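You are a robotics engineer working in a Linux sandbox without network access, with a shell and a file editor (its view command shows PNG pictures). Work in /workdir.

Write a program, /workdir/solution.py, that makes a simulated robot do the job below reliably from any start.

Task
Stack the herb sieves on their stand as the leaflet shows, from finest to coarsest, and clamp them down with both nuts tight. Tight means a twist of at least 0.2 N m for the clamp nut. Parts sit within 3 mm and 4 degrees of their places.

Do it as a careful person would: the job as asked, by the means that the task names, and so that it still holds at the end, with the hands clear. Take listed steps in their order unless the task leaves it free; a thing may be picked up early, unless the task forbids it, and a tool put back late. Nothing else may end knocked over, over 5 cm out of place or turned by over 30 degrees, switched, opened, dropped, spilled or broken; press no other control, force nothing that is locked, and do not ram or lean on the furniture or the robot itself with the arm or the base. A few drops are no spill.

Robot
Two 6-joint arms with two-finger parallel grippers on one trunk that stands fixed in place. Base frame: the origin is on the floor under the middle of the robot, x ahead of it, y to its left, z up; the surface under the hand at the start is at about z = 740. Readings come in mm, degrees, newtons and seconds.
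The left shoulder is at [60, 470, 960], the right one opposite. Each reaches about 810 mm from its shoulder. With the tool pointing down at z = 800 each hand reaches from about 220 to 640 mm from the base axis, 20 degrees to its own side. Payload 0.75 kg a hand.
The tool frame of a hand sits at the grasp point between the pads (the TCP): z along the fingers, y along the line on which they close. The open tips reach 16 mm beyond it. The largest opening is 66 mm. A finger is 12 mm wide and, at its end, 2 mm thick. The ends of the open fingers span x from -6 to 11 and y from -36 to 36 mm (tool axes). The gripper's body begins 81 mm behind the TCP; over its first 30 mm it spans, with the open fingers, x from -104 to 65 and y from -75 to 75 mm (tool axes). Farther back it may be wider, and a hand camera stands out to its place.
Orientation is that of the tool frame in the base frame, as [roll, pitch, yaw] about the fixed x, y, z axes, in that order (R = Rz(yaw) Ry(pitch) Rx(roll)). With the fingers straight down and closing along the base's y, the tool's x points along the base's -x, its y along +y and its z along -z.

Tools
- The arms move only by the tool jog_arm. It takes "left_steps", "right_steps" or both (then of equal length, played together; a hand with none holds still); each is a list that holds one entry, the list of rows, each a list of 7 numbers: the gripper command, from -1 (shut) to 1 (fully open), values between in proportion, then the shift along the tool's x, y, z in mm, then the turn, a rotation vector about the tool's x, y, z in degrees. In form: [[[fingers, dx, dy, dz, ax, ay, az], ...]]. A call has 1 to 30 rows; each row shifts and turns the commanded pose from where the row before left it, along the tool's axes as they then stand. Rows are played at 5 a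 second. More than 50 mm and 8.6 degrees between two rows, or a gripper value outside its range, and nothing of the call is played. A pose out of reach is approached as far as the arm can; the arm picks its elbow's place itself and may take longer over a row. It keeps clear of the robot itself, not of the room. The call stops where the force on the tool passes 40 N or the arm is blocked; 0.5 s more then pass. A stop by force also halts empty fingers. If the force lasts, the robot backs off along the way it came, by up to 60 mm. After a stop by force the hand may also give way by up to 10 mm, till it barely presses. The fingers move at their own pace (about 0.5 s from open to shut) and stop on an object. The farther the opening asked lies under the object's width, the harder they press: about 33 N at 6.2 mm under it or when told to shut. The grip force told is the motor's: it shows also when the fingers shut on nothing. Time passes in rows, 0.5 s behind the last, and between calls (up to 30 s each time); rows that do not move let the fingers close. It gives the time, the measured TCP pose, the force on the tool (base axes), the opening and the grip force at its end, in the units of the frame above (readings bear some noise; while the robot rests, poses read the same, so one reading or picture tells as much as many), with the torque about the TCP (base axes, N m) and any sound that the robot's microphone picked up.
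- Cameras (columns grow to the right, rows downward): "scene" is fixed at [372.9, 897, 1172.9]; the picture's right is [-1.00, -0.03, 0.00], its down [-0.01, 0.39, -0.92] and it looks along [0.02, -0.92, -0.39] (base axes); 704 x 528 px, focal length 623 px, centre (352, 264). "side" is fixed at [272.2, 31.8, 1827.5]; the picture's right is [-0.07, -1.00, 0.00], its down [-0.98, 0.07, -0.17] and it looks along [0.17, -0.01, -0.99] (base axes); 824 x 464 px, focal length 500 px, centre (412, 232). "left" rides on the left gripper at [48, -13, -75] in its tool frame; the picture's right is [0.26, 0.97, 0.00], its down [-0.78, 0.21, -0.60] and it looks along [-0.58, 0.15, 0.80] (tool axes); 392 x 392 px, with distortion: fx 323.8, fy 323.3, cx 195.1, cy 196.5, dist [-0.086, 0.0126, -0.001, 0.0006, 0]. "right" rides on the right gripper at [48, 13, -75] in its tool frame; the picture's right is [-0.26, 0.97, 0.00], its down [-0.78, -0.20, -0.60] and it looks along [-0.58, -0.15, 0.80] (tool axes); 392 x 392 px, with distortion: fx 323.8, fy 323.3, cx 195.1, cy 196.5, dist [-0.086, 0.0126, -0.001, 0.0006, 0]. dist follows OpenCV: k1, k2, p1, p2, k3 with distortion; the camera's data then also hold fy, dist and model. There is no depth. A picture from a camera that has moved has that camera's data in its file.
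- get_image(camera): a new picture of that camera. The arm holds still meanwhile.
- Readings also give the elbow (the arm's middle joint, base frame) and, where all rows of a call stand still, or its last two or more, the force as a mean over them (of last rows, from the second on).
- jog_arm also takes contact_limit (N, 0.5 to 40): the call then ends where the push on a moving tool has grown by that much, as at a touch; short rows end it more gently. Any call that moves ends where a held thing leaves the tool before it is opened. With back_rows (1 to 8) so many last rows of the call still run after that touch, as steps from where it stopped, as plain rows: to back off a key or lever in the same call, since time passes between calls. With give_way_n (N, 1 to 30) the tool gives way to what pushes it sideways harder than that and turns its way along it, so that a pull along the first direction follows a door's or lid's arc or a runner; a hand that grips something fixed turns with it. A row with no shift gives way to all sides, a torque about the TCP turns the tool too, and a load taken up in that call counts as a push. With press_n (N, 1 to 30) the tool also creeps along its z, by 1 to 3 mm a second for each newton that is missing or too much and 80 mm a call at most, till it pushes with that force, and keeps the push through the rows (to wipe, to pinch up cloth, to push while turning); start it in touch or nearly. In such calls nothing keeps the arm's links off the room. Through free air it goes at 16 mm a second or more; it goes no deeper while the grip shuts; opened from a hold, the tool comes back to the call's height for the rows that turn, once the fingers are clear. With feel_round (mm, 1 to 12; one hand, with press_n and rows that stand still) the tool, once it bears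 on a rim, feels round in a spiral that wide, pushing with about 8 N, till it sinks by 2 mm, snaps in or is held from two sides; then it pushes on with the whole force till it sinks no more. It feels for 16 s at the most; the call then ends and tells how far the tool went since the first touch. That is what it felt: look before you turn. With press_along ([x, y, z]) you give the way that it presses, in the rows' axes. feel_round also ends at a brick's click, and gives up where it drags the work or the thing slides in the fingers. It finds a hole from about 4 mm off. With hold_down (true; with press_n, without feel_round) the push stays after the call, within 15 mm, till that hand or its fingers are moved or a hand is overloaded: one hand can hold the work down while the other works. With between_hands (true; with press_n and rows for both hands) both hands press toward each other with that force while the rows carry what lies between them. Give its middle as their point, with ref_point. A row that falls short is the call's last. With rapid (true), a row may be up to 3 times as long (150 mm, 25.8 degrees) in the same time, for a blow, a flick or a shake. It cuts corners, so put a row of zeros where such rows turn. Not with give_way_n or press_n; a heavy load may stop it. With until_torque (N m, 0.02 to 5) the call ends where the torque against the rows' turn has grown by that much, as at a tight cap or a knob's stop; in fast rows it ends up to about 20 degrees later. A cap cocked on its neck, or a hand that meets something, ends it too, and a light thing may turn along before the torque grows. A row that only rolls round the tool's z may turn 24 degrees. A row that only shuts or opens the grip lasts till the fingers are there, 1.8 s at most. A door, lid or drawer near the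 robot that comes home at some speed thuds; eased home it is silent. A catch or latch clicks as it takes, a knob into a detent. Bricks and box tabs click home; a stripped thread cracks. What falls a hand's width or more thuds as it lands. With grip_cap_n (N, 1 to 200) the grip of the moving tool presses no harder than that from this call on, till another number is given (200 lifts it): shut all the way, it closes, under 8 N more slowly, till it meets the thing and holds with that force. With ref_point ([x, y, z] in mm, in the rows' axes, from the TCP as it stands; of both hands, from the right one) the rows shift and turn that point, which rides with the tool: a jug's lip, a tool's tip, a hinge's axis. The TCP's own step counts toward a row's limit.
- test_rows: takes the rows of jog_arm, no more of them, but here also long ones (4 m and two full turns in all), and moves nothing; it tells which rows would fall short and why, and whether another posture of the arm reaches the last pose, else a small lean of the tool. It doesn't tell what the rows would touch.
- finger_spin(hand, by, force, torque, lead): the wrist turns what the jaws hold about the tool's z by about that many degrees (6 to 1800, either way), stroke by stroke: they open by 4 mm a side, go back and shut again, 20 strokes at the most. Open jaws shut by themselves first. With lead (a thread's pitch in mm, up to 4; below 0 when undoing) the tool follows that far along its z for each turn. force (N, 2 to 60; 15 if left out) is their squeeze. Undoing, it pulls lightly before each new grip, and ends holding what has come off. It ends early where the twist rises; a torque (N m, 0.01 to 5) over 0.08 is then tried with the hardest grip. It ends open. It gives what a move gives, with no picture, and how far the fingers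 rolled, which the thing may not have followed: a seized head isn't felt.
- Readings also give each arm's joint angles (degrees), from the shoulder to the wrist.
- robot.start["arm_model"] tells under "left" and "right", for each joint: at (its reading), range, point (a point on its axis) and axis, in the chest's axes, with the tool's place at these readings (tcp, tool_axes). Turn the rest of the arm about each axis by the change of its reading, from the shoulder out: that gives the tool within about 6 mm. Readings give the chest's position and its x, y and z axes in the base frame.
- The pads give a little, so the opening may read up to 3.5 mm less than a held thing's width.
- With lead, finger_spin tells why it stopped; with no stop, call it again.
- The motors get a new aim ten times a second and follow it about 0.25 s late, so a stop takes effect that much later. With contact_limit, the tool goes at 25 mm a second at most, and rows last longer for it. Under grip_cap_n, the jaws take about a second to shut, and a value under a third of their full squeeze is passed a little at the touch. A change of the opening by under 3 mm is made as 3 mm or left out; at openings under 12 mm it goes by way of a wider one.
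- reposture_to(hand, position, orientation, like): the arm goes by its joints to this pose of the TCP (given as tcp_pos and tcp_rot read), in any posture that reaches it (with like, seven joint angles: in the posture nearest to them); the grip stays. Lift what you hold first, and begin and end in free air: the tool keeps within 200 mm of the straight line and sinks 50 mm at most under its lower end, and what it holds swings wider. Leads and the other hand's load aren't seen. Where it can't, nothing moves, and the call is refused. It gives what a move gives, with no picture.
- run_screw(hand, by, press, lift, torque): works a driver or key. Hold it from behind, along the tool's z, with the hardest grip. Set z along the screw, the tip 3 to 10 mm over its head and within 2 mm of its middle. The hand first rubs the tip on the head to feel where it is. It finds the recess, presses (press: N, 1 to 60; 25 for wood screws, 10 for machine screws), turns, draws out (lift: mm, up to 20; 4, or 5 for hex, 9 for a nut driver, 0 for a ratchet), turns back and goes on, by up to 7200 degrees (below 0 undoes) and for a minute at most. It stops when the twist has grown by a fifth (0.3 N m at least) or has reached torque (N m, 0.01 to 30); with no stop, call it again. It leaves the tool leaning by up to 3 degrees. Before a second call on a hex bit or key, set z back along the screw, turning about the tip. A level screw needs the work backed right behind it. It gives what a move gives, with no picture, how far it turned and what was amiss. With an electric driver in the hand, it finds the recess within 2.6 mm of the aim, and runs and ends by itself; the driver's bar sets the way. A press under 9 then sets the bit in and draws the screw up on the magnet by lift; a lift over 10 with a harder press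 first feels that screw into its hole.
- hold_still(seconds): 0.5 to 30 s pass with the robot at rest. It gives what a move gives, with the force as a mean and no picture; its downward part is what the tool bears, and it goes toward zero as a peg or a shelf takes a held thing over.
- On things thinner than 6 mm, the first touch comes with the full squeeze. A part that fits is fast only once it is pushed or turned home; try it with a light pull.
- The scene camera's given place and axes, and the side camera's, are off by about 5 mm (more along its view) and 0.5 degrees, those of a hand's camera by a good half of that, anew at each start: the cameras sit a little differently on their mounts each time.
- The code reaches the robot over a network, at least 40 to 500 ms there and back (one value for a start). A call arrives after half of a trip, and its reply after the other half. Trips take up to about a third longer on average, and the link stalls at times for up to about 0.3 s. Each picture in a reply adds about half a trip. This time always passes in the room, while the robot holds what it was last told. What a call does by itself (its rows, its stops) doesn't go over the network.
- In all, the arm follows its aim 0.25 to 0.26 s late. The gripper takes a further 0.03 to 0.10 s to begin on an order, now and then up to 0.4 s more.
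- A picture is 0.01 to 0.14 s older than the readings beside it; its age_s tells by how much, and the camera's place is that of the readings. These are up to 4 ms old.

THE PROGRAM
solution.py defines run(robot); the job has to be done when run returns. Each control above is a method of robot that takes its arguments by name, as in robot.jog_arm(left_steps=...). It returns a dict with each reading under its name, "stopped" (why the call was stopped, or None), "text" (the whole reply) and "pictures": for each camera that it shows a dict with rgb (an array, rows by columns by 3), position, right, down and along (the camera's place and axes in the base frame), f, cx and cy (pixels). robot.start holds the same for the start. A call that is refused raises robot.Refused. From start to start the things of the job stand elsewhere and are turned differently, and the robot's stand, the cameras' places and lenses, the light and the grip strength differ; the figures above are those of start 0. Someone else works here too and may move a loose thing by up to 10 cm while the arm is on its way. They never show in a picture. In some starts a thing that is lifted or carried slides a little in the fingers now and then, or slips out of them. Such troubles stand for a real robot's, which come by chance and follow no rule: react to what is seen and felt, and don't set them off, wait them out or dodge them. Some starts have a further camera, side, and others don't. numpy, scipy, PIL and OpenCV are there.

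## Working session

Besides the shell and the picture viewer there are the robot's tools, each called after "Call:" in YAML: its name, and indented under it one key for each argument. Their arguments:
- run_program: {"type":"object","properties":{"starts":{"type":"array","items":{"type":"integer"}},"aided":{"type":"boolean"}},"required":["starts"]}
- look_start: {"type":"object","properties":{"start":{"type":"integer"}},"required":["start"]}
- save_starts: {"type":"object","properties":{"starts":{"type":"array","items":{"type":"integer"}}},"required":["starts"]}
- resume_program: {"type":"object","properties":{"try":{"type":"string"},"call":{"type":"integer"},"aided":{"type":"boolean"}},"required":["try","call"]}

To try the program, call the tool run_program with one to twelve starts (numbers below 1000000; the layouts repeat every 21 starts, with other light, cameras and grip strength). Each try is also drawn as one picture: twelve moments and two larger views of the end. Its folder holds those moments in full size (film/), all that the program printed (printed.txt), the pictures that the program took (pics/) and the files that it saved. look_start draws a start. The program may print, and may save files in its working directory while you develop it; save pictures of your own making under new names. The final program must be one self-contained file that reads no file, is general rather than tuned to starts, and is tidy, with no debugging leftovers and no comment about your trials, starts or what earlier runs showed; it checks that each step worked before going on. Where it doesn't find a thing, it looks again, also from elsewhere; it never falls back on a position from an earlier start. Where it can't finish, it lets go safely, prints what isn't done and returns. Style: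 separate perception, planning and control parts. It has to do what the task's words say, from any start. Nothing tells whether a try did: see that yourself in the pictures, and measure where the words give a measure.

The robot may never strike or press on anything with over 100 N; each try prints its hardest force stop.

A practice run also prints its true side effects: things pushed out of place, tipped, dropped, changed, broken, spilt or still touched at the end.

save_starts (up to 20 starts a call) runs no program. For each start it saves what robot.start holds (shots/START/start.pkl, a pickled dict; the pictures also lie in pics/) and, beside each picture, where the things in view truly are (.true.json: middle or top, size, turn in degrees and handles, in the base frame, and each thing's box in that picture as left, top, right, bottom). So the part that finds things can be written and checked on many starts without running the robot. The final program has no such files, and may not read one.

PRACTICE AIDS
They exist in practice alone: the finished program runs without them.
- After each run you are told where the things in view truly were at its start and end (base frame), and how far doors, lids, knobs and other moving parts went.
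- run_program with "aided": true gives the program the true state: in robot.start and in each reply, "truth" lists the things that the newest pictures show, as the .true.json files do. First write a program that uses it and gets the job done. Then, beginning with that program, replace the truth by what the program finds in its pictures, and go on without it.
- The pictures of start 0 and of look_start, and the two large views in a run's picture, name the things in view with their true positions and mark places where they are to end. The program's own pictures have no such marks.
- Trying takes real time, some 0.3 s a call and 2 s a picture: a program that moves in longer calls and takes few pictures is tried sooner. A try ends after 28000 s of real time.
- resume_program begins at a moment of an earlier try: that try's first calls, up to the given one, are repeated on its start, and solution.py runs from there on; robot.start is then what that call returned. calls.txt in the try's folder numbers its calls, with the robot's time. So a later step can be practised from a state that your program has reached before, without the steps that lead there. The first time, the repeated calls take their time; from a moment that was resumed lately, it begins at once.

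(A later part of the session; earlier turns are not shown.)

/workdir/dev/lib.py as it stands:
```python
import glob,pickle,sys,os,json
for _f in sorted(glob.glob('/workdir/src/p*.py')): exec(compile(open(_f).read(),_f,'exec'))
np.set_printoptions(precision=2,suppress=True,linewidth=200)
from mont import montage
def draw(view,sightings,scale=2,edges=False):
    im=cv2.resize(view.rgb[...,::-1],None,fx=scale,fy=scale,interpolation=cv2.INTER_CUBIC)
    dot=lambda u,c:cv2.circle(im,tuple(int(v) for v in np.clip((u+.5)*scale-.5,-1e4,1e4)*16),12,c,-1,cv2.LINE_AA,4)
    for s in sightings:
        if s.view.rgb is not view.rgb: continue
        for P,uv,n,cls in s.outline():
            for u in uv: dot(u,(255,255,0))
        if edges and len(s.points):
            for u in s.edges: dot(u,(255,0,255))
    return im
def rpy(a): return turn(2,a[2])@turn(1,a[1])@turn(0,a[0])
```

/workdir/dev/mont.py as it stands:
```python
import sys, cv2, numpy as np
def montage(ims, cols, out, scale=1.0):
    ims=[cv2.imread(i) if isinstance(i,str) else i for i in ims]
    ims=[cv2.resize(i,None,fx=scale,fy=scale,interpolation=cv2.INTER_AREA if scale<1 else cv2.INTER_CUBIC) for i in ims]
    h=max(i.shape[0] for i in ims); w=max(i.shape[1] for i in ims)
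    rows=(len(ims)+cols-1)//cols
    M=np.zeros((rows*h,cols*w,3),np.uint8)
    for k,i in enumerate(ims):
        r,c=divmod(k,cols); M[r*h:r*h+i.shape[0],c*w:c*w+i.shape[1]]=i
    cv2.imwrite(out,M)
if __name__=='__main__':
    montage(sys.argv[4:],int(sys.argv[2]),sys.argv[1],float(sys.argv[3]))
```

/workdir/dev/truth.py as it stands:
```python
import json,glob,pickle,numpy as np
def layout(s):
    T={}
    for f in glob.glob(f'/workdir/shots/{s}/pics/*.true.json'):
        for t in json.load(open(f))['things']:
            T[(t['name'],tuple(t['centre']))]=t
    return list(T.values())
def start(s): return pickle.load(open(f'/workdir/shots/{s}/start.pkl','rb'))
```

```bash
cd /workdir/runs/041_start125/pics && python3 /workdir/dev/mont.py /tmp/v.png 4 1.0 066_left.png 077_left.png 447_left.png 457_left.png 460_left.png 469_left.png 471_left.png 473_left.png; sed -n 395,430p ../calls.txt; cd /workdir; sed -n '/^class Grip/,/^def plan_gaze/p' solution.py
```

```text
395 787.0 s jog_arm
396 787.3 s get_image
397 787.7 s get_image
398 792.1 s jog_arm
399 794.3 s jog_arm
400 794.6 s get_image
401 795.0 s get_image
402 799.1 s jog_arm
403 800.7 s jog_arm
404 803.7 s jog_arm
405 804.0 s get_image
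406 806.1 s jog_arm
407 808.5 s jog_arm
408 809.7 s jog_arm
409 810.9 s jog_arm
410 812.2 s jog_arm
411 814.5 s jog_arm
412 816.0 s jog_arm
413 817.4 s jog_arm
414 820.0 s jog_arm
415 820.2 s get_image
416 822.5 s jog_arm
417 825.1 s jog_arm
418 825.4 s get_image
419 827.5 s jog_arm
420 829.7 s jog_arm
421 831.3 s jog_arm
422 833.7 s jog_arm
423 835.0 s jog_arm
424 836.4 s jog_arm
425 839.0 s jog_arm
426 839.2 s get_image
427 842.8 s jog_arm
428 843.0 s get_image
429 846.0 s jog_arm
430 846.4 s get_image
class Grip:
    """How a hand holds a kind of part. The side tells which wall of a ring is pinched, or puts a bar's grip off its middle."""

    def __init__(self, kind, tilt, side):
        self.kind, self.tilt, self.side = kind, tilt, side
        floor, top, self.width, self.opening = GRASPS.get(kind, GRASPS["ring"])
        tool = tool_pose((0, 0, 0), 0, tilt)
        z = np.linspace(FINGER_TIP, -30, 47)
        edges = transform(tool, np.vstack([np.c_[x, 0 * z, z] for x in finger_section(z)[:2]]))
        lowest = edges[edges[:, 2].argmin()]
        patch = edges[edges[:, 2] < lowest[2] + top - floor, 0]
        if kind in GRASPS:
            ahead, aside = (lowest[0] - 2) * ramp(tilt, 0, 30) + side * BAR_LENGTH / 5, 0
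        else:
            ahead, aside = (patch.min() + patch.max()) / 2, side * (RING_RADIUS + RING_BORE) / 2
        self.tool = shift(-ahead, -aside, floor - lowest[2]) @ tool
        self.cost = (tilt / 60) ** 2 + 1.5 * side * (kind == "bar")

    def at(self, place, heading):
        """The tool's pose on a part that stands at a place."""
        return level(place, place[2, 3]) @ turn(2, heading - yaw_of(place)) @ self.tool

    def load(self):
        return moved_balls(inverse(self.tool), part_balls(self.kind))

    def headings(self, model, place):
        if self.kind == "bar":
            return [yaw_of(place), yaw_of(place) + 180]
        if self.kind == "nut" and place[2, 3] > TABLE + BAR_TOP:  # the other hand is to look between the fingers
            return [bearing(model.shoulder() * [1, -1, 1] - place[:3, 3])]
        return bearing(place[:3, 3] - model.shoulder()) + np.arange(-72, 73, 8)

    def best(self, space, place, way):
        """The least awkward heading at a place, as (cost, tool pose). The way holds the steps off that pose."""
        tools = [self.at(place, heading) for heading in self.headings(space.model, place)]
        options = [(space.cost([tool] + [off(tool, step) for step in way]), tool) for tool in tools]
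        return min(options, key=lambda option: option[0])

    def way_down(self):
        """The way to a part on the table. It begins where the hand's camera sees all of the part."""
        return UPWARD + [(0, 0, LIFT, 0.9 * self.tilt)]


def grips_for(kind, mounting):
    """A nut is mounted from straight above, so that the wrist can turn it, and the bar by its middle."""
    tilts = (0,) if kind == "nut" and mounting else TILTS
    sides = (1, -1) if kind not in GRASPS else (0, 1) if kind == "bar" and not mounting else (0,)
    return [Grip(kind, tilt, side) for tilt in tilts for side in sides]


def off(tool, step):
    """A tool pose after a step: a shift in base axes, and a way back against its heading."""
    x, y, z, back = step
    return shift(x - back * tool[1, 1], y + back * tool[0, 1], z) @ tool


def way_in(kind, stand):
    """The steps off its seat that a part passes. The round parts come in between the rods, the others over them."""
    if kind in CLAMP:
        return [(0, 0, ENTRIES[kind] + up, 0) for up in (13, 32)]
    (x, y, _), up = stand[:3, 1] * -np.sign(stand[0, 1]), max(30, 120 - LEVELS[kind])
    return [(0, 0, 22, 0), (50 * x, 50 * y, 11 + up / 2, 0), (100 * x, 100 * y, up, 0)]


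class Move:
    """A plan to take a part from where it stands to a place: the arm, its grip and the tool's pose at both ends."""

    def __init__(self, cost, arm, grip, pick, drop, way):
        self.cost, self.arm, self.grip, self.pick, self.drop, self.way = cost, arm, grip, pick, drop, way

    def waypoints(self):
        return [off(self.drop, step) for step in self.way]

    def balls(self):
        """The room that the arm takes up at the drop and on its way there."""
        model, postures = self.arm.model, [self.arm.model.solve(tool) for tool in [self.drop] + self.waypoints()]
        return np.vstack([balls for joints in postures for balls in model.balls(joints, self.grip.opening, self.grip.load())])


def plan_move(world, arms, thing, place, way, onto=()):
    """The easiest way to take a thing to a place with one grip. Its cost is infinite if there is none."""
    moves, under = [Move(math.inf, *[None] * 5)], [thing] + ([] if thing.on_table() else world.stack() + [world.one("stand")])
    for arm, grip in itertools.product(arms, grips_for(thing.kind, mounting=bool(onto))):
        cost, pick = grip.best(Space(world, arm.model, None, grip.opening, touching=under), thing.place, grip.way_down())
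        if cost < math.inf:
            space = Space(world, arm.model, None, grip.opening, grip.load(), touching=onto, carried=thing)
            more, drop = grip.best(space, place, way)
            cost += more + grip.cost + 0.7 * thing.failed[arm.name, grip.tilt, grip.side]
            moves.append(Move(cost, arm, grip, pick, drop, way))
    return min(moves, key=lambda move: move.cost)


def plan_mounting(world, arms, thing):
    stand = world.one("stand")
    return plan_move(world, arms, thing, stand.place @ thing.aim, way_in(thing.kind, stand.place), world.stack() + [stand])


def free_places(world, thing, near, yaws):
    """Places on the table where a thing can stand, some way apart, the nearest to a point first."""
    room, places = world.room(without=thing), []
    for yaw in yaws:
        posts = Thing(thing.kind, standing(0, 0, yaw=yaw)).posts()
        spots, chosen = GRID[np.all([room[cell_of(GRID + (x, y))] > radius + 20 for x, y, radius, _ in posts], axis=0)], []
        for spot in spots[np.argsort(np.linalg.norm(spots - near, axis=1))]:
            if len(chosen) < 30 and all(math.dist(spot, other) > 45 for other in chosen):
                chosen.append(spot)
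        places += [standing(*spot, yaw=yaw) for spot in chosen]
    return sorted(places, key=lambda place: math.dist(place[:2, 3], near))


def plan_spot(space, thing, grip, tool):
    """The nearest place where a held thing can be stood on the table."""
    for place in free_places(space.world, thing, tool[:2, 3], [yaw_of(tool @ inverse(grip.tool))]):
        if grip.best(space, place, UPWARD)[0] < AWKWARD:
            return place
    raise Failure(f"there is no room to set the {thing.kind} down")


def handy_spot(world, thing):
    """About where a thing should stand to be mounted: beside the stand, and a nut on the side of its rod."""
    target = world.one("stand").place @ thing.aim
    return np.array([400.0, 200 * np.sign((target if thing.kind == "nut" else thing.place)[1, 3])])


def trouble(world, arms, thing):
    """How hard it is to mount a thing from where it stands. If no hand can, that grows with the way still to go."""
    return min(plan_mounting(world, arms, thing).cost, 4 * AWKWARD + math.dist(thing.place[:2, 3], handy_spot(world, thing)) / 10)


def plan_relay(world, later, arms, thing):
    """A move to a free spot from which a thing will later be easier to mount, or None if none is worth it."""
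    here, best = thing.place, None
    limit = math.inf if in_the_way(world, thing) else trouble(later, arms, thing)
    for near in (handy_spot(later, thing), STATION):  # about the middle it can change hands
        for place in free_places(world, thing, near, (90, 45, 135, 0) if thing.kind == "bar" else (0,)):
            if limit < AWKWARD:
                break
            thing.place = place
            onward = trouble(later, arms, thing) + 1
            thing.place = here
            move = plan_move(world, arms, thing, place, UPWARD) if onward < limit else None
            if move and move.cost + onward < limit:
                best, limit = move, move.cost + onward
        if limit < 4 * AWKWARD:
            break
    return best


# ---------------------------------------------------------------------------------------------
# Planning: hands on the rods
# ---------------------------------------------------------------------------------------------

STATION = (375.0, 0.0)  # here each hand reaches the top of its own rod from straight above
ROD_OPENING, ROD_WAY = 28.0, (0, 0, 0, 55)
ROD_GRIPS = ((70, 55), (70, 60), (85, 50), (85, 55), (85, 62), (85, 70), (105, 50), (105, 70))  # height and tilt


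def own_rod(arm, stand):
    """The foot of the rod on an arm's side, in the stand's frame."""
    return shift(x=ROD_OFFSET * arm.model.side * np.sign(stand[1, 0]))


def plan_rod_grip(world, arm, places):
    """The tool's pose in the stand's frame that best holds the arm's own rod at all these places of the stand, or None."""
    stand, pads = world.one("stand").place, shift(-PAD_MIDDLE, 0, -6)
    grips = [own_rod(arm, stand) @ tool_pose((0, 0, height), -heading * arm.model.side - yaw_of(stand), tilt) @ pads
             for height, tilt in ROD_GRIPS for heading in range(35, 111, 5)]
    costs = np.array([grip[2, 3] / 50 for grip in grips])
    for place in places:
        later = world.with_stand_at(place)
        space = Space(later, arm.model, None, ROD_OPENING, touching=[thing for thing in later.stack() if thing.kind in CLAMP])
        for index in np.flatnonzero(costs < math.inf):
            costs[index] += space.cost([place @ grips[index], off(place @ grips[index], ROD_WAY)])
    return grips[costs.argmin()] if costs.min() < math.inf else None


def track(start, goal, count=8):
    """The places that the stand passes on its way over the table."""
    return [between(start, goal, t) for t in np.linspace(0, 1, count)]


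def plan_haul(world, arms, goal):
    """The farthest place on the way to a goal that the stand can be drawn to without a change of grips, and those grips."""
    start = world.one("stand").place
    for place in track(start, goal, 5)[:0:-1]:
        grips = {arm: plan_rod_grip(world, arm, track(start, place, 3)) for arm in arms}
        if all(grip is not None for grip in grips.values()):
            return place, grips
    raise Failure("the hands cannot get at the rods")


def stand_between(grips, before):
    """Where the stand is, judged by the hands that hold its rods with these grips."""
    left, right = (transform(arm.tool() @ inverse(grip) @ own_rod(arm, before), (0, 0, grip[2, 3]))
                   for arm, grip in grips.items())
    return standing(*(left + right)[:2] / 2, yaw=yaw_of(before) + wrap(bearing(left - right) - yaw_of(before), 180))


def over_nut(place, heading, centre=0.0):
    """The tool's pose that takes a nut on its rod deep between the fingers, so far along the pads."""
    return tool_pose(transform(place, (0, 0, FINGER_TIP + 2.5)), heading, 0) @ shift(-centre)


def in_the_way(world, thing):
    mine, posts = thing.posts(), posts_of(world.keep_clear)
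    return (np.linalg.norm(mine[:, None, :2] - posts[:, :2], axis=2) - mine[:, None, 2] - posts[:, 2]).min() < 10


def plan_gaze(space, target, distance, tilts, swings=range(-60, 61, 15)):
```

View /tmp/v.png

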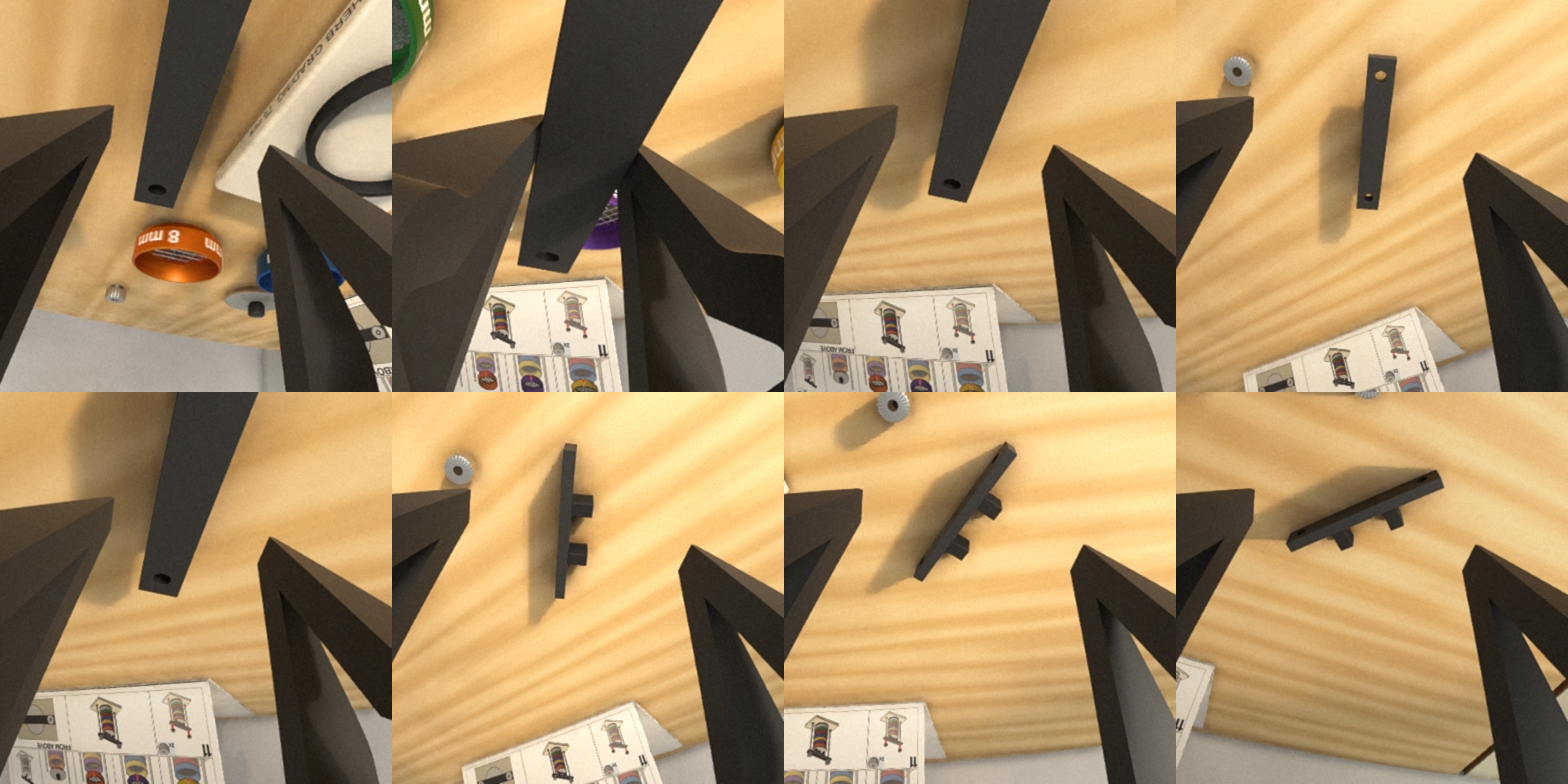

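```bash
cd /workdir && grep -H "held thing left\|does not hold" runs/*/printed.txt | cut -c1-170; echo; for r in $(grep -l "held thing left\|does not hold" runs/*/report.txt 2>/dev/null); do echo $r; grep -B3 -A3 "held thing left\|does not hold" $r | cut -c1-150; done; ls runs | wc -l; grep -n "^GRASPS" -B3 -A12 solution.py; sed -n '/^class Kinematics/,/^class Thing/p' solution.py | sed -n 38,100p; sed -n '/^class Space/,/^class Grip/p' solution.py | sed -n 45,110p
```

```text
runs/024_start10/printed.txt:613   ! a move was stopped: stopped in row 4 (left hand): the held thing left the tool; the commanded pose is now the measured one
runs/024_start10/printed.txt:633   ! the left hand does not hold the bar
runs/032_start22/printed.txt:123   ! the right hand does not hold the pan
runs/032_start22/printed.txt:197   ! the left hand does not hold the green
runs/032_start22/printed.txt:280   ! the left hand does not hold the red
runs/032_start22/printed.txt:352   ! the right hand does not hold the blue
runs/032_start22/printed.txt:429   ! the left hand does not hold the yellow
runs/032_start22/printed.txt:505   ! the left hand does not hold the purple
runs/032_start22/printed.txt:631   ! the right hand does not hold the lid
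runs/032_start28/printed.txt:60   ! the right hand does not hold the bar
runs/032_start28/printed.txt:130   ! the right hand does not hold the pan
runs/032_start28/printed.txt:201   ! the left hand does not hold the green
runs/032_start28/printed.txt:280   ! the left hand does not hold the red
runs/032_start28/printed.txt:372   ! the right hand does not hold the blue
runs/032_start28/printed.txt:397   ! the left hand does not hold the yellow
runs/032_start28/printed.txt:485   ! the left hand does not hold the purple
runs/032_start28/printed.txt:595   ! the right hand does not hold the lid
runs/033_start33/printed.txt:471   ! a move was stopped: stopped in row 7 (right hand): the held thing left the tool; the commanded pose is now the measured one
runs/034_start36/printed.txt:566   ! a move was stopped: stopped in row 7 (right hand): the held thing left the tool; the commanded pose is now the measured one
runs/035_start26/printed.txt:141   ! the left hand does not hold the nut
runs/038_start101/printed.txt:Trying again, because a move was stopped: stopped in row 6 (left hand): the held thing left the tool; the commanded pose is now the measured
runs/039_start108/printed.txt:Trying again, because a move was stopped: stopped in row 7 (left hand): the held thing left the tool; the commanded pose is now the measured
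runs/041_start125/printed.txt:Trying again, because a move was stopped: stopped in row 5 (left hand): the held thing left the tool; the commanded pose is now the measured
runs/041_start125/printed.txt:Trying again, because a move was stopped: stopped in row 6 (left hand): the held thing left the tool; the commanded pose is now the measured

runs/024_start10/report.txt
601 # bar left 28 0
604  confirm bar 74/79 all 74/79 | err [ 0.4 -5.  -3.6] at [374.0, 3.0, 922.0] tilt 1
612  stand stand 106/120 all 258/322 | err [ 2.8 -3.7 -0.2] at [373.0, 4.0, 847.0] tilt 0
613 #   ! a move was stopped: stopped in row 4 (left hand): the held thing left the tool; the commanded pose is now the measured one
622  seated bar 0/0 all 271/464 rel [  0.1  -0.5 162.7] lean 1.4 | err [  0.1   0.1 -17.8] tilt 14
624  seated bar 0/0 all 298/483 rel [ -4.4   4.2 159.3] lean 12.7 | err [ -3.4   8.5 -21.6] tilt 14
624 # bar left 10 0
628  confirm bar 52/79 all 52/79 | err [  3.9   4.8 -22. ] at [373.0, 3.0, 936.0] tilt 14
633 #   ! the left hand does not hold the bar
641  seated bar 49/94 all 571/874 rel [ -1.1   1.1 164.6] lean 4.0 | err [ -1.    0.7 -16. ] tilt 13
641 # bar left 28 0
646  confirm bar 55/83 all 55/83 | err [  4.   -5.9 -17.5] at [374.0, 4.0, 936.0] tilt 13
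runs/032_start22/report.txt
106 # pan right 0 -1
109  confirm pan 118/126 all 118/126 | err [ 2.6 -2.8 -0.2] at [276.0, -219.0, 753.0] tilt 0
121  stand stand 8/8 all 354/372 | err [ 4.5 -6.1 -0.6] at [371.0, 3.0, 847.0] tilt 0
123 #   ! the right hand does not hold the pan
131  seated pan 69/143 all 532/735 rel [ 2.9 -0.9 21.5] lean 4.6 | err [ 96.9 220.1  21.5] tilt 0
133  seated pan 72/143 all 538/739 rel [ 2.8 -0.8 21.5] lean 4.6 | err [ 96.8 220.3  21.5] tilt 0
142 # pan right 0 -1
--
177 # green left 0 1
180  confirm green 84/128 all 84/128 | err [ 7.2 -5.5  0.1] at [421.0, 215.0, 753.0] tilt 0
190  stand stand 121/145 all 376/458 | err [ 5.3 -3.4 -0.3] at [371.0, 3.0, 847.0] tilt 0
197 #   ! the left hand does not hold the green
207  seated green 68/140 all 666/829 rel [ 2.3  3.7 41.7] lean 8.2 | err [ 0.3 -0.1  0.6] tilt 8
207 # green right 0 -1
213  confirm green 94/116 all 94/116 | err [ 4.8 -5.   0.2] at [372.0, 5.0, 794.0] tilt 8
--
261 # red left 0 1
266  confirm red 96/128 all 96/128 | err [ 6.5 -3.6 -0.8] at [337.0, 168.0, 753.0] tilt 0
274  stand stand 106/145 all 425/488 | err [ 5.2 -4.6 -0.1] at [371.0, 3.0, 847.0] tilt 0
280 #   ! the left hand does not hold the red
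289  seated red 0/140 all 593/934 rel [-0.1  0.1 57. ] lean 0.0 | err [  56.  -145.1   57. ] tilt 0
291  seated red 0/141 all 586/929 rel [-0.   0.1 57. ] lean 0.0 | err [  56.  -145.1   57. ] tilt 0
295 # red left 0 1
--
330 # blue right 28 -1
333  confirm blue 99/139 all 99/139 | err [ 2.2 -7.1  0.3] at [650.0, -183.0, 753.0] tilt 0
345  stand stand 111/144 all 415/487 | err [ 4.4 -5.6 -0.6] at [371.0, 3.0, 847.0] tilt 0
352 #   ! the right hand does not hold the blue
362  seated blue 78/139 all 812/1039 rel [ 5.1 -2.6 79.8] lean 10.1 | err [ 0.4 -0.3  0.6] tilt 11
362 # blue right 0 -1
367  confirm blue 75/128 all 75/128 | err [ 4.4 -5.1  0. ] at [374.0, 2.0, 832.0] tilt 11
--
410 # yellow left 46 1
413  confirm yellow 91/127 all 91/127 | err [ 8.  -8.8  0.9] at [727.0, 233.0, 753.0] tilt 0
427  stand stand 81/143 all 382/503 | err [ 5.  -4.6 -0.2] at [371.0, 3.0, 847.0] tilt 0
429 #   ! the left hand does not hold the yellow
440 # yellow left 41 1
445  confirm yellow 90/120 all 90/120 | err [ 7.5 -8.9  0.9] at [722.0, 233.0, 753.0] tilt 0
457  stand stand 92/139 all 417/537 | err [ 5.  -4.3 -0.1] at [371.0, 3.0, 847.0] tilt 0
--
482 # purple left 28 1
487  confirm purple 90/125 all 90/125 | err [ 5.5 -7.5  0.5] at [621.0, 154.0, 753.0] tilt 0
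498  stand stand 102/146 all 409/576 | err [ 4.9 -3.3 -0.4] at [371.0, 3.0, 847.0] tilt 0
505 #   ! the left hand does not hold the purple
515  seated purple 0/149 all 500/1010 rel [ -0.9  -0.2 112. ] lean 1.2 | err [-134.7  -73.4  112. ] tilt 0
517  seated purple 0/149 all 548/1074 rel [  1.6  -3.8 115. ] lean 1.1 | err [-132.4  -77.   115. ] tilt 0
529 # purple left 10 1
--
609 # lid right 20 0
613  confirm lid 93/94 all 93/94 | err [ 0.8 -6.2  1.3] at [626.0, -299.0, 753.0] tilt 0
625  stand stand 93/133 all 284/393 | err [ 3.9 -6.7 -0.6] at [371.0, 3.0, 847.0] tilt 0
631 #   ! the right hand does not hold the lid
641  seated lid 107/116 all 600/917 rel [  0.6   0.1 152.3] lean 0.2 | err [-0.2 -0.1  0.8] tilt 0
641 # cp
runs/032_start28/report.txt
47 # cp
47 # carry bar right 0 [ 400. -200.]
50  confirm bar 78/79 all 78/79 | err [ 3.9 -1.9 -0.7] at [406.0, -150.0, 755.0] tilt 0
60 #   ! the right hand does not hold the bar
64 # carry bar right 10 [ 400.  -197.9]
67  confirm bar 75/78 all 75/78 | err [ 4.4 -2.9 -0.4] at [404.0, -151.0, 755.0] tilt 0
75  hand bar 48/50 all 48/50 | err [ 3.7 -3.  -2. ] at [397.0, -197.0, 806.0] tilt 0
--
111 # pan right 0 -1
114  confirm pan 114/124 all 114/124 | err [ 2.9 -2.6 -1.2] at [572.0, -371.0, 753.0] tilt 0
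127  stand stand 5/5 all 305/330 | err [ 5.1 -3.5  0.1] at [371.0, 2.0, 847.0] tilt 0
130 #   ! the right hand does not hold the pan
138 # pan right 0 -1
142  confirm pan 30/122 all 30/122 | err [-80.3 153.   -0.5] at [578.0, -372.0, 753.0] tilt 0
145 #   ! the pan has moved
--
180 # green left 0 1
183  confirm green 82/129 all 82/129 | err [ 5.1 -4.7  1.3] at [479.0, 224.0, 753.0] tilt 0
194  stand stand 122/145 all 315/389 | err [ 4.8 -0.1 -0.6] at [371.0, 2.0, 847.0] tilt 0
201 #   ! the left hand does not hold the green
211  seated green 70/142 all 552/777 rel [ 0.5  3.  41.9] lean 7.9 | err [ 0.1 -1.8  0.8] tilt 8
211 # green right 0 -1
217  confirm green 79/118 all 79/118 | err [ 5.4 -2.3  1.1] at [371.0, 5.0, 794.0] tilt 8
--
261 # red left 0 1
264  confirm red 84/129 all 84/129 | err [ 5.7 -4.3  0.8] at [540.0, 330.0, 753.0] tilt 0
274  stand stand 99/145 all 333/420 | err [ 4.8 -1.2 -0.6] at [371.0, 2.0, 847.0] tilt 0
280 #   ! the left hand does not hold the red
288  seated red 0/144 all 477/843 rel [-0.   0.1 57.4] lean 0.2 | err [ -73.  -213.9   44.4] tilt 25
290  seated red 0/144 all 484/846 rel [ 0.1  0.1 57.5] lean 0.2 | err [ -72.9 -213.8   44.5] tilt 25
302 # red left 0 1
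--
351 # blue right 20 -1
354  confirm blue 80/133 all 80/133 | err [ 3.7 -3.1 -0.1] at [540.0, -115.0, 753.0] tilt 0
365  stand stand 113/146 all 415/485 | err [ 4.7 -3.3  0.2] at [371.0, 2.0, 847.0] tilt 0
372 #   ! the right hand does not hold the blue
381  seated blue 92/141 all 680/914 rel [ 1.  -0.6 76. ] lean 0.2 | err [ 0.1 -0.4 -0. ] tilt 0
381 # cp
381 # yellow left 0 1
384  confirm yellow 73/127 all 73/127 | err [ 6.9 -3.6  1. ] at [360.0, 411.0, 753.0] tilt 0
395  stand stand 78/145 all 347/481 | err [ 4.7 -1.3 -0.4] at [371.0, 2.0, 847.0] tilt 0
397 #   ! the left hand does not hold the yellow
406  seated yellow 0/141 all 465/931 rel [ 0. -0. 95.] lean 0.0 | err [  11. -409.   95.] tilt 0
408  seated yellow 0/141 all 460/934 rel [ 0.  -0.1 95. ] lean 0.0 | err [  11. -409.   95.] tilt 0
419 # yellow left 0 1
--
464 # purple left 28 1
468  confirm purple 113/143 all 113/143 | err [ 5.4 -4.4  0.5] at [638.0, 201.0, 753.0] tilt 0
478  stand stand 113/152 all 370/543 | err [ 5.2 -0.  -0.7] at [371.0, 2.0, 847.0] tilt 0
485 #   ! the left hand does not hold the purple
497 # purple left 10 1
501  confirm purple 87/133 all 87/133 | err [ 4.3 -4.3  1. ] at [518.0, 107.0, 753.0] tilt 0
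510  stand stand 92/132 all 363/481 | err [ 5.5 -1.7 -1.1] at [371.0, 2.0, 847.0] tilt 0
--
573 # lid right 10 0
576  confirm lid 87/92 all 87/92 | err [ 2.8 -2.9  0.7] at [541.0, -249.0, 753.0] tilt 0
589  stand stand 93/143 all 302/487 | err [ 5.4 -4.6  0.1] at [371.0, 2.0, 847.0] tilt 0
595 #   ! the right hand does not hold the lid
605  seated lid 93/120 all 644/882 rel [  0.4  -0.  152.5] lean 0.3 | err [-0.4  0.1  1. ] tilt 0
605 # cp
runs/033_start33/report.txt
462 # cp
462 # purple right 10 -1
465  confirm purple 88/132 all 88/132 | err [ 0.9 -0.6  0.3] at [402.0, -196.0, 753.0] tilt 0
471 #   ! a move was stopped: stopped in row 7 (right hand): the held thing left the tool; the commanded pose is now the measured one
475 # purple right 10 -1
478  confirm purple 89/133 all 89/133 | err [ 1.5 -0.9  0.4] at [401.0, -197.0, 753.0] tilt 0
487  stand stand 95/141 all 341/487 | err [ 2.2 -0.9 -0.2] at [372.0, 5.0, 847.0] tilt 0
runs/034_start36/report.txt
554 # cp
554 # nut right 0 0
560  confirm nut 128/138 all 128/138 | err [-1.3 -5.6  0. ] at [461.0, -161.0, 749.0] tilt 0
566 #   ! a move was stopped: stopped in row 7 (right hand): the held thing left the tool; the commanded pose is now the measured one
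570 # nut right 0 0
573  confirm nut 126/139 all 126/139 | err [-1.2 -5.8  0.1] at [463.0, -164.0, 749.0] tilt 0
580  stand stand 109/143 all 228/284 | err [-0.5 -3.4  0.1] at [370.0, 3.0, 847.0] tilt 0
runs/035_start26/report.txt
93  hand purple 47/52 all 47/52 | err [ 8.2 -2.5 -1.8] at [459.0, -319.0, 808.0] tilt 1
98 # carry nut left 10 [401.8 199. ]
101  confirm nut 30/140 all 30/140 | err [12.6  0.3  0.4] at [386.0, 4.0, 749.0] tilt 0
141 #   ! the left hand does not hold the nut
145 # haul [452.2 -86.6] [(110, 50), (90, 50)]
150  stand stand 0/1 all 264/531 | err [10.7 -1.6 -0.1] at [520.0, -170.0, 847.0] tilt 0
161 #   ! a move was stopped: stopped in row 1 (left hand): the force on the tool passed its limit at 40 N (the readings are from after the stop); the
116
1178-# Planning: grips
1179-# ---------------------------------------------------------------------------------------------
1180-
1181:GRASPS = {  # height of the fingertips, the part's top, the gripped width and the opening to come with
1182-    "ring": (12.0, RING_HEIGHT, RING_RADIUS - RING_BORE, 22.0),
1183-    "lid": (LID_TOP + 3.5, KNOB_TOP, 2 * KNOB_RADIUS, 42.0),
1184-    "bar": (BEAM_BOTTOM - 4, BAR_TOP, BAR_WIDTH, 46.0),
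1185-    "nut": (5.0, NUT_HEIGHT, 2 * NUT_RADIUS, 46.0)}
1186-TILTS = (0, 10, 20, 28, 35, 41, 46, 51, 56)
1187-LIFT = 50.0
1188-UPWARD = [(0, 0, 22, 0), (0, 0, LIFT, 0)]
1189-ENTRIES = {"bar": ROD_TOP - LEVELS["bar"] - BEAM_BOTTOM, "nut": ROD_TOP - LEVELS["nut"]}  # how far they slide down the rods
1190-AWKWARD = 4.5  # a move that costs more is worth a change of hands
1191-
1192-
1193-class Grip:

    def nearest(self, tool):
        """The true joints for a tool pose, drawn in a little if it is just out of reach."""
        inward = unit(self.shoulder() - transform(tool, (0, 0, -HAND)))
        for back in range(16):
            joints = self.solve(shift(*inward * back) @ tool)
            if joints is not None:
                return joints
        raise Failure("an arm cannot reach far enough")

    def balls(self, joints, opening, load=None):
        """The balls of the fingers with their load (balls in the tool's frame), and those of the hand and arm."""
        frames = joint_frames(self.shoulder(), joints)
        tool = frames[-1] @ FLANGE @ shift(z=HAND)
        shoulder, elbow, wrist = (frames[k][:3, 3] for k in (1, 2, 3))
        limbs = [(*(wrist + (elbow - wrist) * t), 44 if t < 0.4 else 34) for t in np.linspace(0.15, 1, 7)]
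        limbs += [(*(elbow + (shoulder - elbow) * t), 34) for t in (0.15, 0.3, 0.45, 0.6)]
        fingers = finger_balls(opening) if load is None else np.vstack([finger_balls(opening), load])
        return moved_balls(tool, fingers), np.vstack([moved_balls(tool, self.body), limbs])

    def gazing(self, target, distance, heading, tilt):
        """The tool pose from which the hand's camera sees a point between the fingers."""
        tool = tool_pose((0, 0, 0), heading, tilt)
        ahead = compose(self.mount)[:3, 3] + GAZE * [1, self.side, 1] * distance
        return shift(*(target - transform(tool, ahead))) @ tool


# ---------------------------------------------------------------------------------------------
# Planning: what stands in the way, and paths round it
# ---------------------------------------------------------------------------------------------

CELL = 10.0
GRID = np.stack(np.meshgrid(np.arange(150, 1000, CELL), np.arange(-900, 900, CELL), indexing="ij"), -1)
PLATFORM_FRONT, PLATFORM_DROP = 195.0, 122.0  # the robot's platform, from the base axis and under the shoulders
OPEN_GROUND = 430.0  # nothing tall stands nearer to the robot than this
TALL, LEAN = 280.0, 0.35  # the leaflet's height, and how far at least it leans back for each mm of that


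def cell_of(places):
    cells = np.round((np.asarray(places)[..., :2] - GRID[0, 0]) / CELL).astype(int)
    return tuple(np.moveaxis(np.clip(cells, 0, np.array(GRID.shape[:2]) - 1), -1, 0))


class Thing:
        return float(np.linalg.norm((end - start) * [9, 8, 6, 2.5, 3.5, 2]))

    def route(self, start, goal, margin=22.0):
        """The postures to pass on a clear way from start to goal, or None."""
        ends = [(joints, self.gap(joints) - 2) for joints in (start, goal)]

        def clear(a, b):
            for t in np.linspace(0, 1, int(self.travel(a, b) / 18) + 2)[1:]:
                joints = a + (b - a) * t
                if self.gap(joints) < min(margin, *(gap + 0.12 * self.travel(end, joints) for end, gap in ends)):
                    return False
            return True

        if clear(start, goal):
            return [goal]
        nodes = [start, goal] + self.detours(start, goal)
        reached, edges = {}, [(0.0, 0.0, 0, 0)]
        while edges:
            _, length, node, before = heapq.heappop(edges)
            if node in reached or (node and not clear(nodes[before], nodes[node])):
                continue
            reached[node] = reached[before] + [nodes[node]] if node else []
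            if node == 1:
                return reached[node]
            for other, joints in enumerate(nodes):
                total = length + self.travel(nodes[node], joints) + 40
                if other not in reached:
                    heapq.heappush(edges, (total + self.travel(joints, goal), total, other, node))
        return self.route(start, goal, margin / 2) if margin > 10 else None

    def detours(self, start, goal):
        """Postures above, behind and beside the start, the goal and the middle of the way."""
        postures = []
        for joints in (start, goal, (start + goal) / 2):
            tool = self.model.tool(joints)
            inward = unit((self.model.shoulder() - tool[:3, 3]) * [1, 1, 0])
            ways = inward, [-1, 0, 0], [0, self.model.side, 0]
            for way, back, up in itertools.product(ways, (0, 60, 150), (0, 40, 100, 180, 270)):
                posture = self.model.solve(shift(*np.multiply(way, back)) @ shift(z=up) @ tool)
                if posture is not None and (back or (up and way is inward)) and self.gap(posture) > 10:
                    postures.append(posture)
        return postures


# ---------------------------------------------------------------------------------------------
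# Planning: grips
# ---------------------------------------------------------------------------------------------

GRASPS = {  # height of the fingertips, the part's top, the gripped width and the opening to come with
    "ring": (12.0, RING_HEIGHT, RING_RADIUS - RING_BORE, 22.0),
    "lid": (LID_TOP + 3.5, KNOB_TOP, 2 * KNOB_RADIUS, 42.0),
    "bar": (BEAM_BOTTOM - 4, BAR_TOP, BAR_WIDTH, 46.0),
    "nut": (5.0, NUT_HEIGHT, 2 * NUT_RADIUS, 46.0)}
TILTS = (0, 10, 20, 28, 35, 41, 46, 51, 56)
LIFT = 50.0
UPWARD = [(0, 0, 22, 0), (0, 0, LIFT, 0)]
ENTRIES = {"bar": ROD_TOP - LEVELS["bar"] - BEAM_BOTTOM, "nut": ROD_TOP - LEVELS["nut"]}  # how far they slide down the rods
AWKWARD = 4.5  # a move that costs more is worth a change of hands


class Grip:
```

```bash
cd /workdir && rm -rf src_v7 && cp -r src src_v7 && cd dev && cat t4.py | head -40; cat mock.py | head -40; grep -n '"bar"' ../src/*.py | cut -c1-190; grep -n "SHAPES\|OBLONG" ../src/*.py | cut -c1-170
```

```text
"""Planner check on true layouts."""
from lib import *
import truth,time
NAME={'pan':'catch pan','lid':'sieve lid','bar':'clamp bar','nut':'clamp nut','stand':'sieve stand',**{c:c+' sieve' for c in SIEVES}}
def true_world(n):
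    w=World()
    for t in truth.layout(n):
        for k,v in NAME.items():
            if v==t['name']: w.things.append(Thing(k,standing(*t['centre'][:2],yaw=t['yaw'])))
    sx,sy=w.one('stand').place[:2,3]
    tall=(GRID[...,0]>sx+180)&(abs(GRID[...,1]-sy+150)<200)|(GRID[...,0]>990)
    for x,y,r,_ in posts_of(w.things): tall&=np.hypot(GRID[...,0]-x,GRID[...,1]-y)>r+15
    w.to_edge=ndimage.distance_transform_edt(~(tall|(GRID[...,0]<205)|(abs(GRID[...,1]-sy)>480)))*CELL
    w.to_tall=(ndimage.distance_transform_edt(~tall)-ndimage.distance_transform_edt(tall))*CELL; w.tall_top=TABLE+TALL
    class R: start=truth.start(n)
    return w,Rig(R)
if __name__=='__main__':
  for n in map(int,sys.argv[1:]):
    w,rig=true_world(n); st=w.one('stand'); out=[]; t=time.time()
    for i,k in enumerate(STACK_ORDER):
        th=w.one(k); place=st.place@shift(z=18.2+18*i); onto=[x for x in w.things if x.fitted or x is st]
        way=[(0,0,22),(-55,0,25),(-110,0,30)]
        m=plan_move(w,rig.arms,th,place,way,onto)
        if not m:
            try: r=plan_relay(w,rig.arms,th,place,way,onto); th.place=level(r.drop@inverse(r.grip.tool)); out.append(f'relay{th.place[:2,3].round()}'); m=plan_move(w,rig.arms,th,place,way,onto)
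            except Failure: pass
        out.append(f'{k[:3]}:{m.arm.name[0]}{m.grip.tilt}/{m.cost:.1f}' if m else k+':NONE'); th.place=place; th.fitted=True
    print(n,st.place[:2,3],' '.join(out),round(time.time()-t))
"""Kinematic dry run; pictures are the start's."""
import sys,runpy,os; sys.path.insert(0,'/workdir/dev')
from lib import *
import truth
from scipy.spatial.transform import Rotation as Rot
class Refused(Exception): pass
class Mock:
    Refused=Refused
    def __init__(s,n):
        s.start=truth.start(n); s.start['truth']=truth.layout(n); s.o=dict(s.start)
        s.P={h:read_pose(s.o,h) for h in('left','right')}
    def jog_arm(s,**k):
        for h,side in(('left',1),('right',-1)):
            if h+'_steps' in k:
                rows=k[h+'_steps'][0]; assert len(rows)<=30
                for r in rows:
                    assert np.linalg.norm(r[1:4])<=50 and (np.linalg.norm(r[4:])<=8.6 or (r[4]==r[5]==0 and abs(r[6])<=24)) and abs(r[0])<=1,r
                    s.P[h]=s.P[h]@nudge(r[1:])
                    if backward(np.array([60,470*side,960.]),s.P[h]) is None: print('OUT OF REACH',h,file=sys.stderr)
                s.o[h+'_tcp_pos']=list(s.P[h][:3,3]); s.o[h+'_tcp_rot']=list(Rot.from_matrix(s.P[h][:3,:3]).as_euler('xyz',degrees=True))
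        return dict(s.o)
    def __getattr__(s,n): return lambda **k: dict(s.o)
if __name__=='__main__':
    os.chdir('/tmp'); runpy.run_path('/workdir/solution.py')['run'](Mock(int(sys.argv[1])))
../src/p0_head.py:24:STACK_ORDER, CLAMP = ("pan",) + SIEVES + ("lid",), ("bar", "nut")
../src/p0_head.py:34:LEVELS["bar"] = LEVELS["lid"] + LID_TOP
../src/p1_see.py:238:SHAFT = [flanks(ROD_RADIUS, PLATE_TOP + 10, LEVELS["bar"] + BEAM_BOTTOM, None, step=4.0)]
../src/p1_see.py:239:THREAD = [flanks(ROD_RADIUS, LEVELS["bar"] + BAR_TOP, ROD_TOP - 2, None, step=2.0)]
../src/p1_see.py:260:    "bar": [block(BAR_LENGTH, BAR_WIDTH, BEAM_BOTTOM, BAR_TOP, "slate")],
../src/p1_see.py:265:    "bar": [block(BAR_LENGTH, BAR_WIDTH, BEAM_BOTTOM, BAR_TOP, None)]
../src/p1_see.py:469:    "ring": (1.2, 1.2, 0.2, 0.15, 0.15, 0), "bar": (0.7, 0.7, 0.7, 1, 1, 0.7), "nut": (0.3, 0.3, 0.5, 0.5, 0.5, 0)}
../src/p1_see.py:527:    "nut": ("grey", NUT_HEIGHT, 2 * NUT_RADIUS), "bar": ("slate", BAR_TOP - 5, BAR_LENGTH * 0.8),
../src/p1_see.py:529:OBLONG = ("bar", "stand")
../src/p1_see.py:585:    if kind == "bar":  # its long sides alone would fit anywhere along it, and one of them fits any dark strip
../src/p1_see.py:607:    for along in sorted(range(-80, 81, 10), key=abs) if kind == "bar" else (0,):
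../src/p2_plan.py:72:    if kind == "bar":
../src/p2_plan.py:173:        if self.kind == "bar":
../src/p2_plan.py:351:    "bar": (BEAM_BOTTOM - 4, BAR_TOP, BAR_WIDTH, 46.0),
../src/p2_plan.py:356:ENTRIES = {"bar": ROD_TOP - LEVELS["bar"] - BEAM_BOTTOM, "nut": ROD_TOP - LEVELS["nut"]}  # how far they slide down the rods
../src/p2_plan.py:376:        self.cost = (tilt / 60) ** 2 + 1.5 * side * (kind == "bar")
../src/p2_plan.py:386:        if self.kind == "bar":
../src/p2_plan.py:406:    sides = (1, -1) if kind not in GRASPS else (0, 1) if kind == "bar" and not mounting else (0,)
../src/p2_plan.py:494:        for place in free_places(world, thing, near, (90, 45, 135, 0) if thing.kind == "bar" else (0,)):
../src/p4_job.py:16:    "ring": (0.6, 0.6, 1.2, 1.0, 1.0, 6.0), "bar": (0.4, 0.4, 1.2, 0.8, 0.8, 0.3), "nut": (0.4, 0.4, 1.2, 1.2, 1.2, 10.0)}
../src/p4_job.py:17:HOME = {"ring": 4.5, "bar": 2.4, "nut": 4.0}  # from this height over its seat a part that is let go sinks in by itself
../src/p4_job.py:36:    if kind == "bar":
../src/p4_job.py:42:    return apart(seat, place) < 3.5 and lean_of(place) < 3 and highest(kind, place) < seat[2, 3] + (2.5 if kind == "bar" else 4)
../src/p4_job.py:221:        turned_by = wrap(yaw_of(thing.place) - yaw_of(planned), 180) * (thing.kind == "bar")
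../src/p4_job.py:365:            goal = seat @ turn(2, yaw - wrap(yaw, 180) * (kind == "bar"))
../src/p4_job.py:376:                self.press_in(arm, seen, above(goal, depth), 2.5 if kind == "bar" else 0.5, 1.5 * (kind == "bar"))
../src/p4_job.py:377:            elif kind == "bar" and 2 * (place[2, 3] - seat[2, 3]) - height < entry - 4 and not swept:  # one end is on its rod
../src/p4_job.py:399:            seen = self.sight_part(thing, thing.aim, arms, Slack(*np.array((2, 2, 2.5, 2.5, 2.5, thing.kind == "bar")) * loose))
../src/p4_job.py:415:            if not left or thing.lost or thing.seat is not None or thing.kind != "bar":
../src/p4_job.py:444:        if thing.kind == "bar":  # only from along the bar does it show whether both holes are over their rods
../src/p4_job.py:445:            self.post_watcher(watcher, transform(seat, (0, 0, ENTRIES["bar"] + 12)), move.balls(), (-20, -10, 0))
../src/p4_job.py:636:                ("fit the bar", self.stack_part, "bar"),
../src/p1_see.py:256:SHAPES = {  # the outlines by which things are found on the table
../src/p1_see.py:264:    **SHAPES, **{colour: ring_edges(colour, SKIRT) for colour in SIEVES}, "pan": ring_edges(None, SKIRT), "lid": lid_edges(SKIRT),
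../src/p1_see.py:529:OBLONG = ("bar", "stand")
../src/p1_see.py:601:    yaws = (np.arange(0, 180, 7.5) if any_yaw else (-6, 0, 6)) if kind in OBLONG else (0,)
../src/p1_see.py:602:    found = slide_to_colours(view, SHAPES[kind], guess, reach, (1.0,) if calibrated else (0.87, 1.0, 1.15), yaws)
../src/p1_see.py:608:        slack = Slack(25, 25, *loose, 8 * (kind in OBLONG))
../src/p1_see.py:609:        sighting = Sighting(view, SHAPES[kind], [found @ shift(along), slack])
../src/p1_see.py:685:            chain = [level(place_of(group[0])), Slack(300, 300, 0, 0, 0, 30 * (kind in OBLONG))]
../src/p1_see.py:688:                sighting.points = transform(turn(2, turned_by - wrap(turned_by, 180) * (kind in OBLONG)), sighting.points)
../src/p4_job.py:126:            found = calibrate(views, slacks, fingers, SHAPES, calibrated=True)
../src/p4_job.py:132:        missing = collections.Counter([*SHAPES, "nut"]) - collections.Counter(kind for kind, _, _ in found)
../src/p4_job.py:154:        slack = Slack(3, 3, 0.7, 0.3, 0.3, 2 * (thing.kind in OBLONG))
```

```bash
cd /workdir && cmp solution.py dev/final_v2.txt && wc -l solution.py src/* && ls runs | tail -20
```

```text
  2348 solution.py
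   136 src/p0_head.py
   696 src/p1_see.py
   574 src/p2_plan.py
   255 src/p3_control.py
   702 src/p4_job.py
  4711 total
039_start108
039_start109
039_start110
039_start111
039_start112
039_start113
040_start114
040_start115
040_start116
040_start117
040_start118
040_start119
040_start120
041_start121
041_start122
041_start123
041_start124
041_start125
041_start126
041_start127
```

```bash
cd /workdir && cat dev/ends.py && python3 dev/ends.py 041
```

```text
import sys,glob,cv2,numpy as np
ims=[]
for d in sorted(glob.glob(f'/workdir/runs/{sys.argv[1]}_*')):
    im=cv2.imread(d+'/film.png')[600:1000,50:590].copy(); cv2.putText(im,d.split('_')[-1],(5,22),0,.7,(255,255,255),2); ims.append(im)
ims+=[0*ims[0]]*(-len(ims)%3)
cv2.imwrite('/tmp/v.png',np.vstack([np.hstack(ims[i:i+3]) for i in range(0,len(ims),3)]))
```

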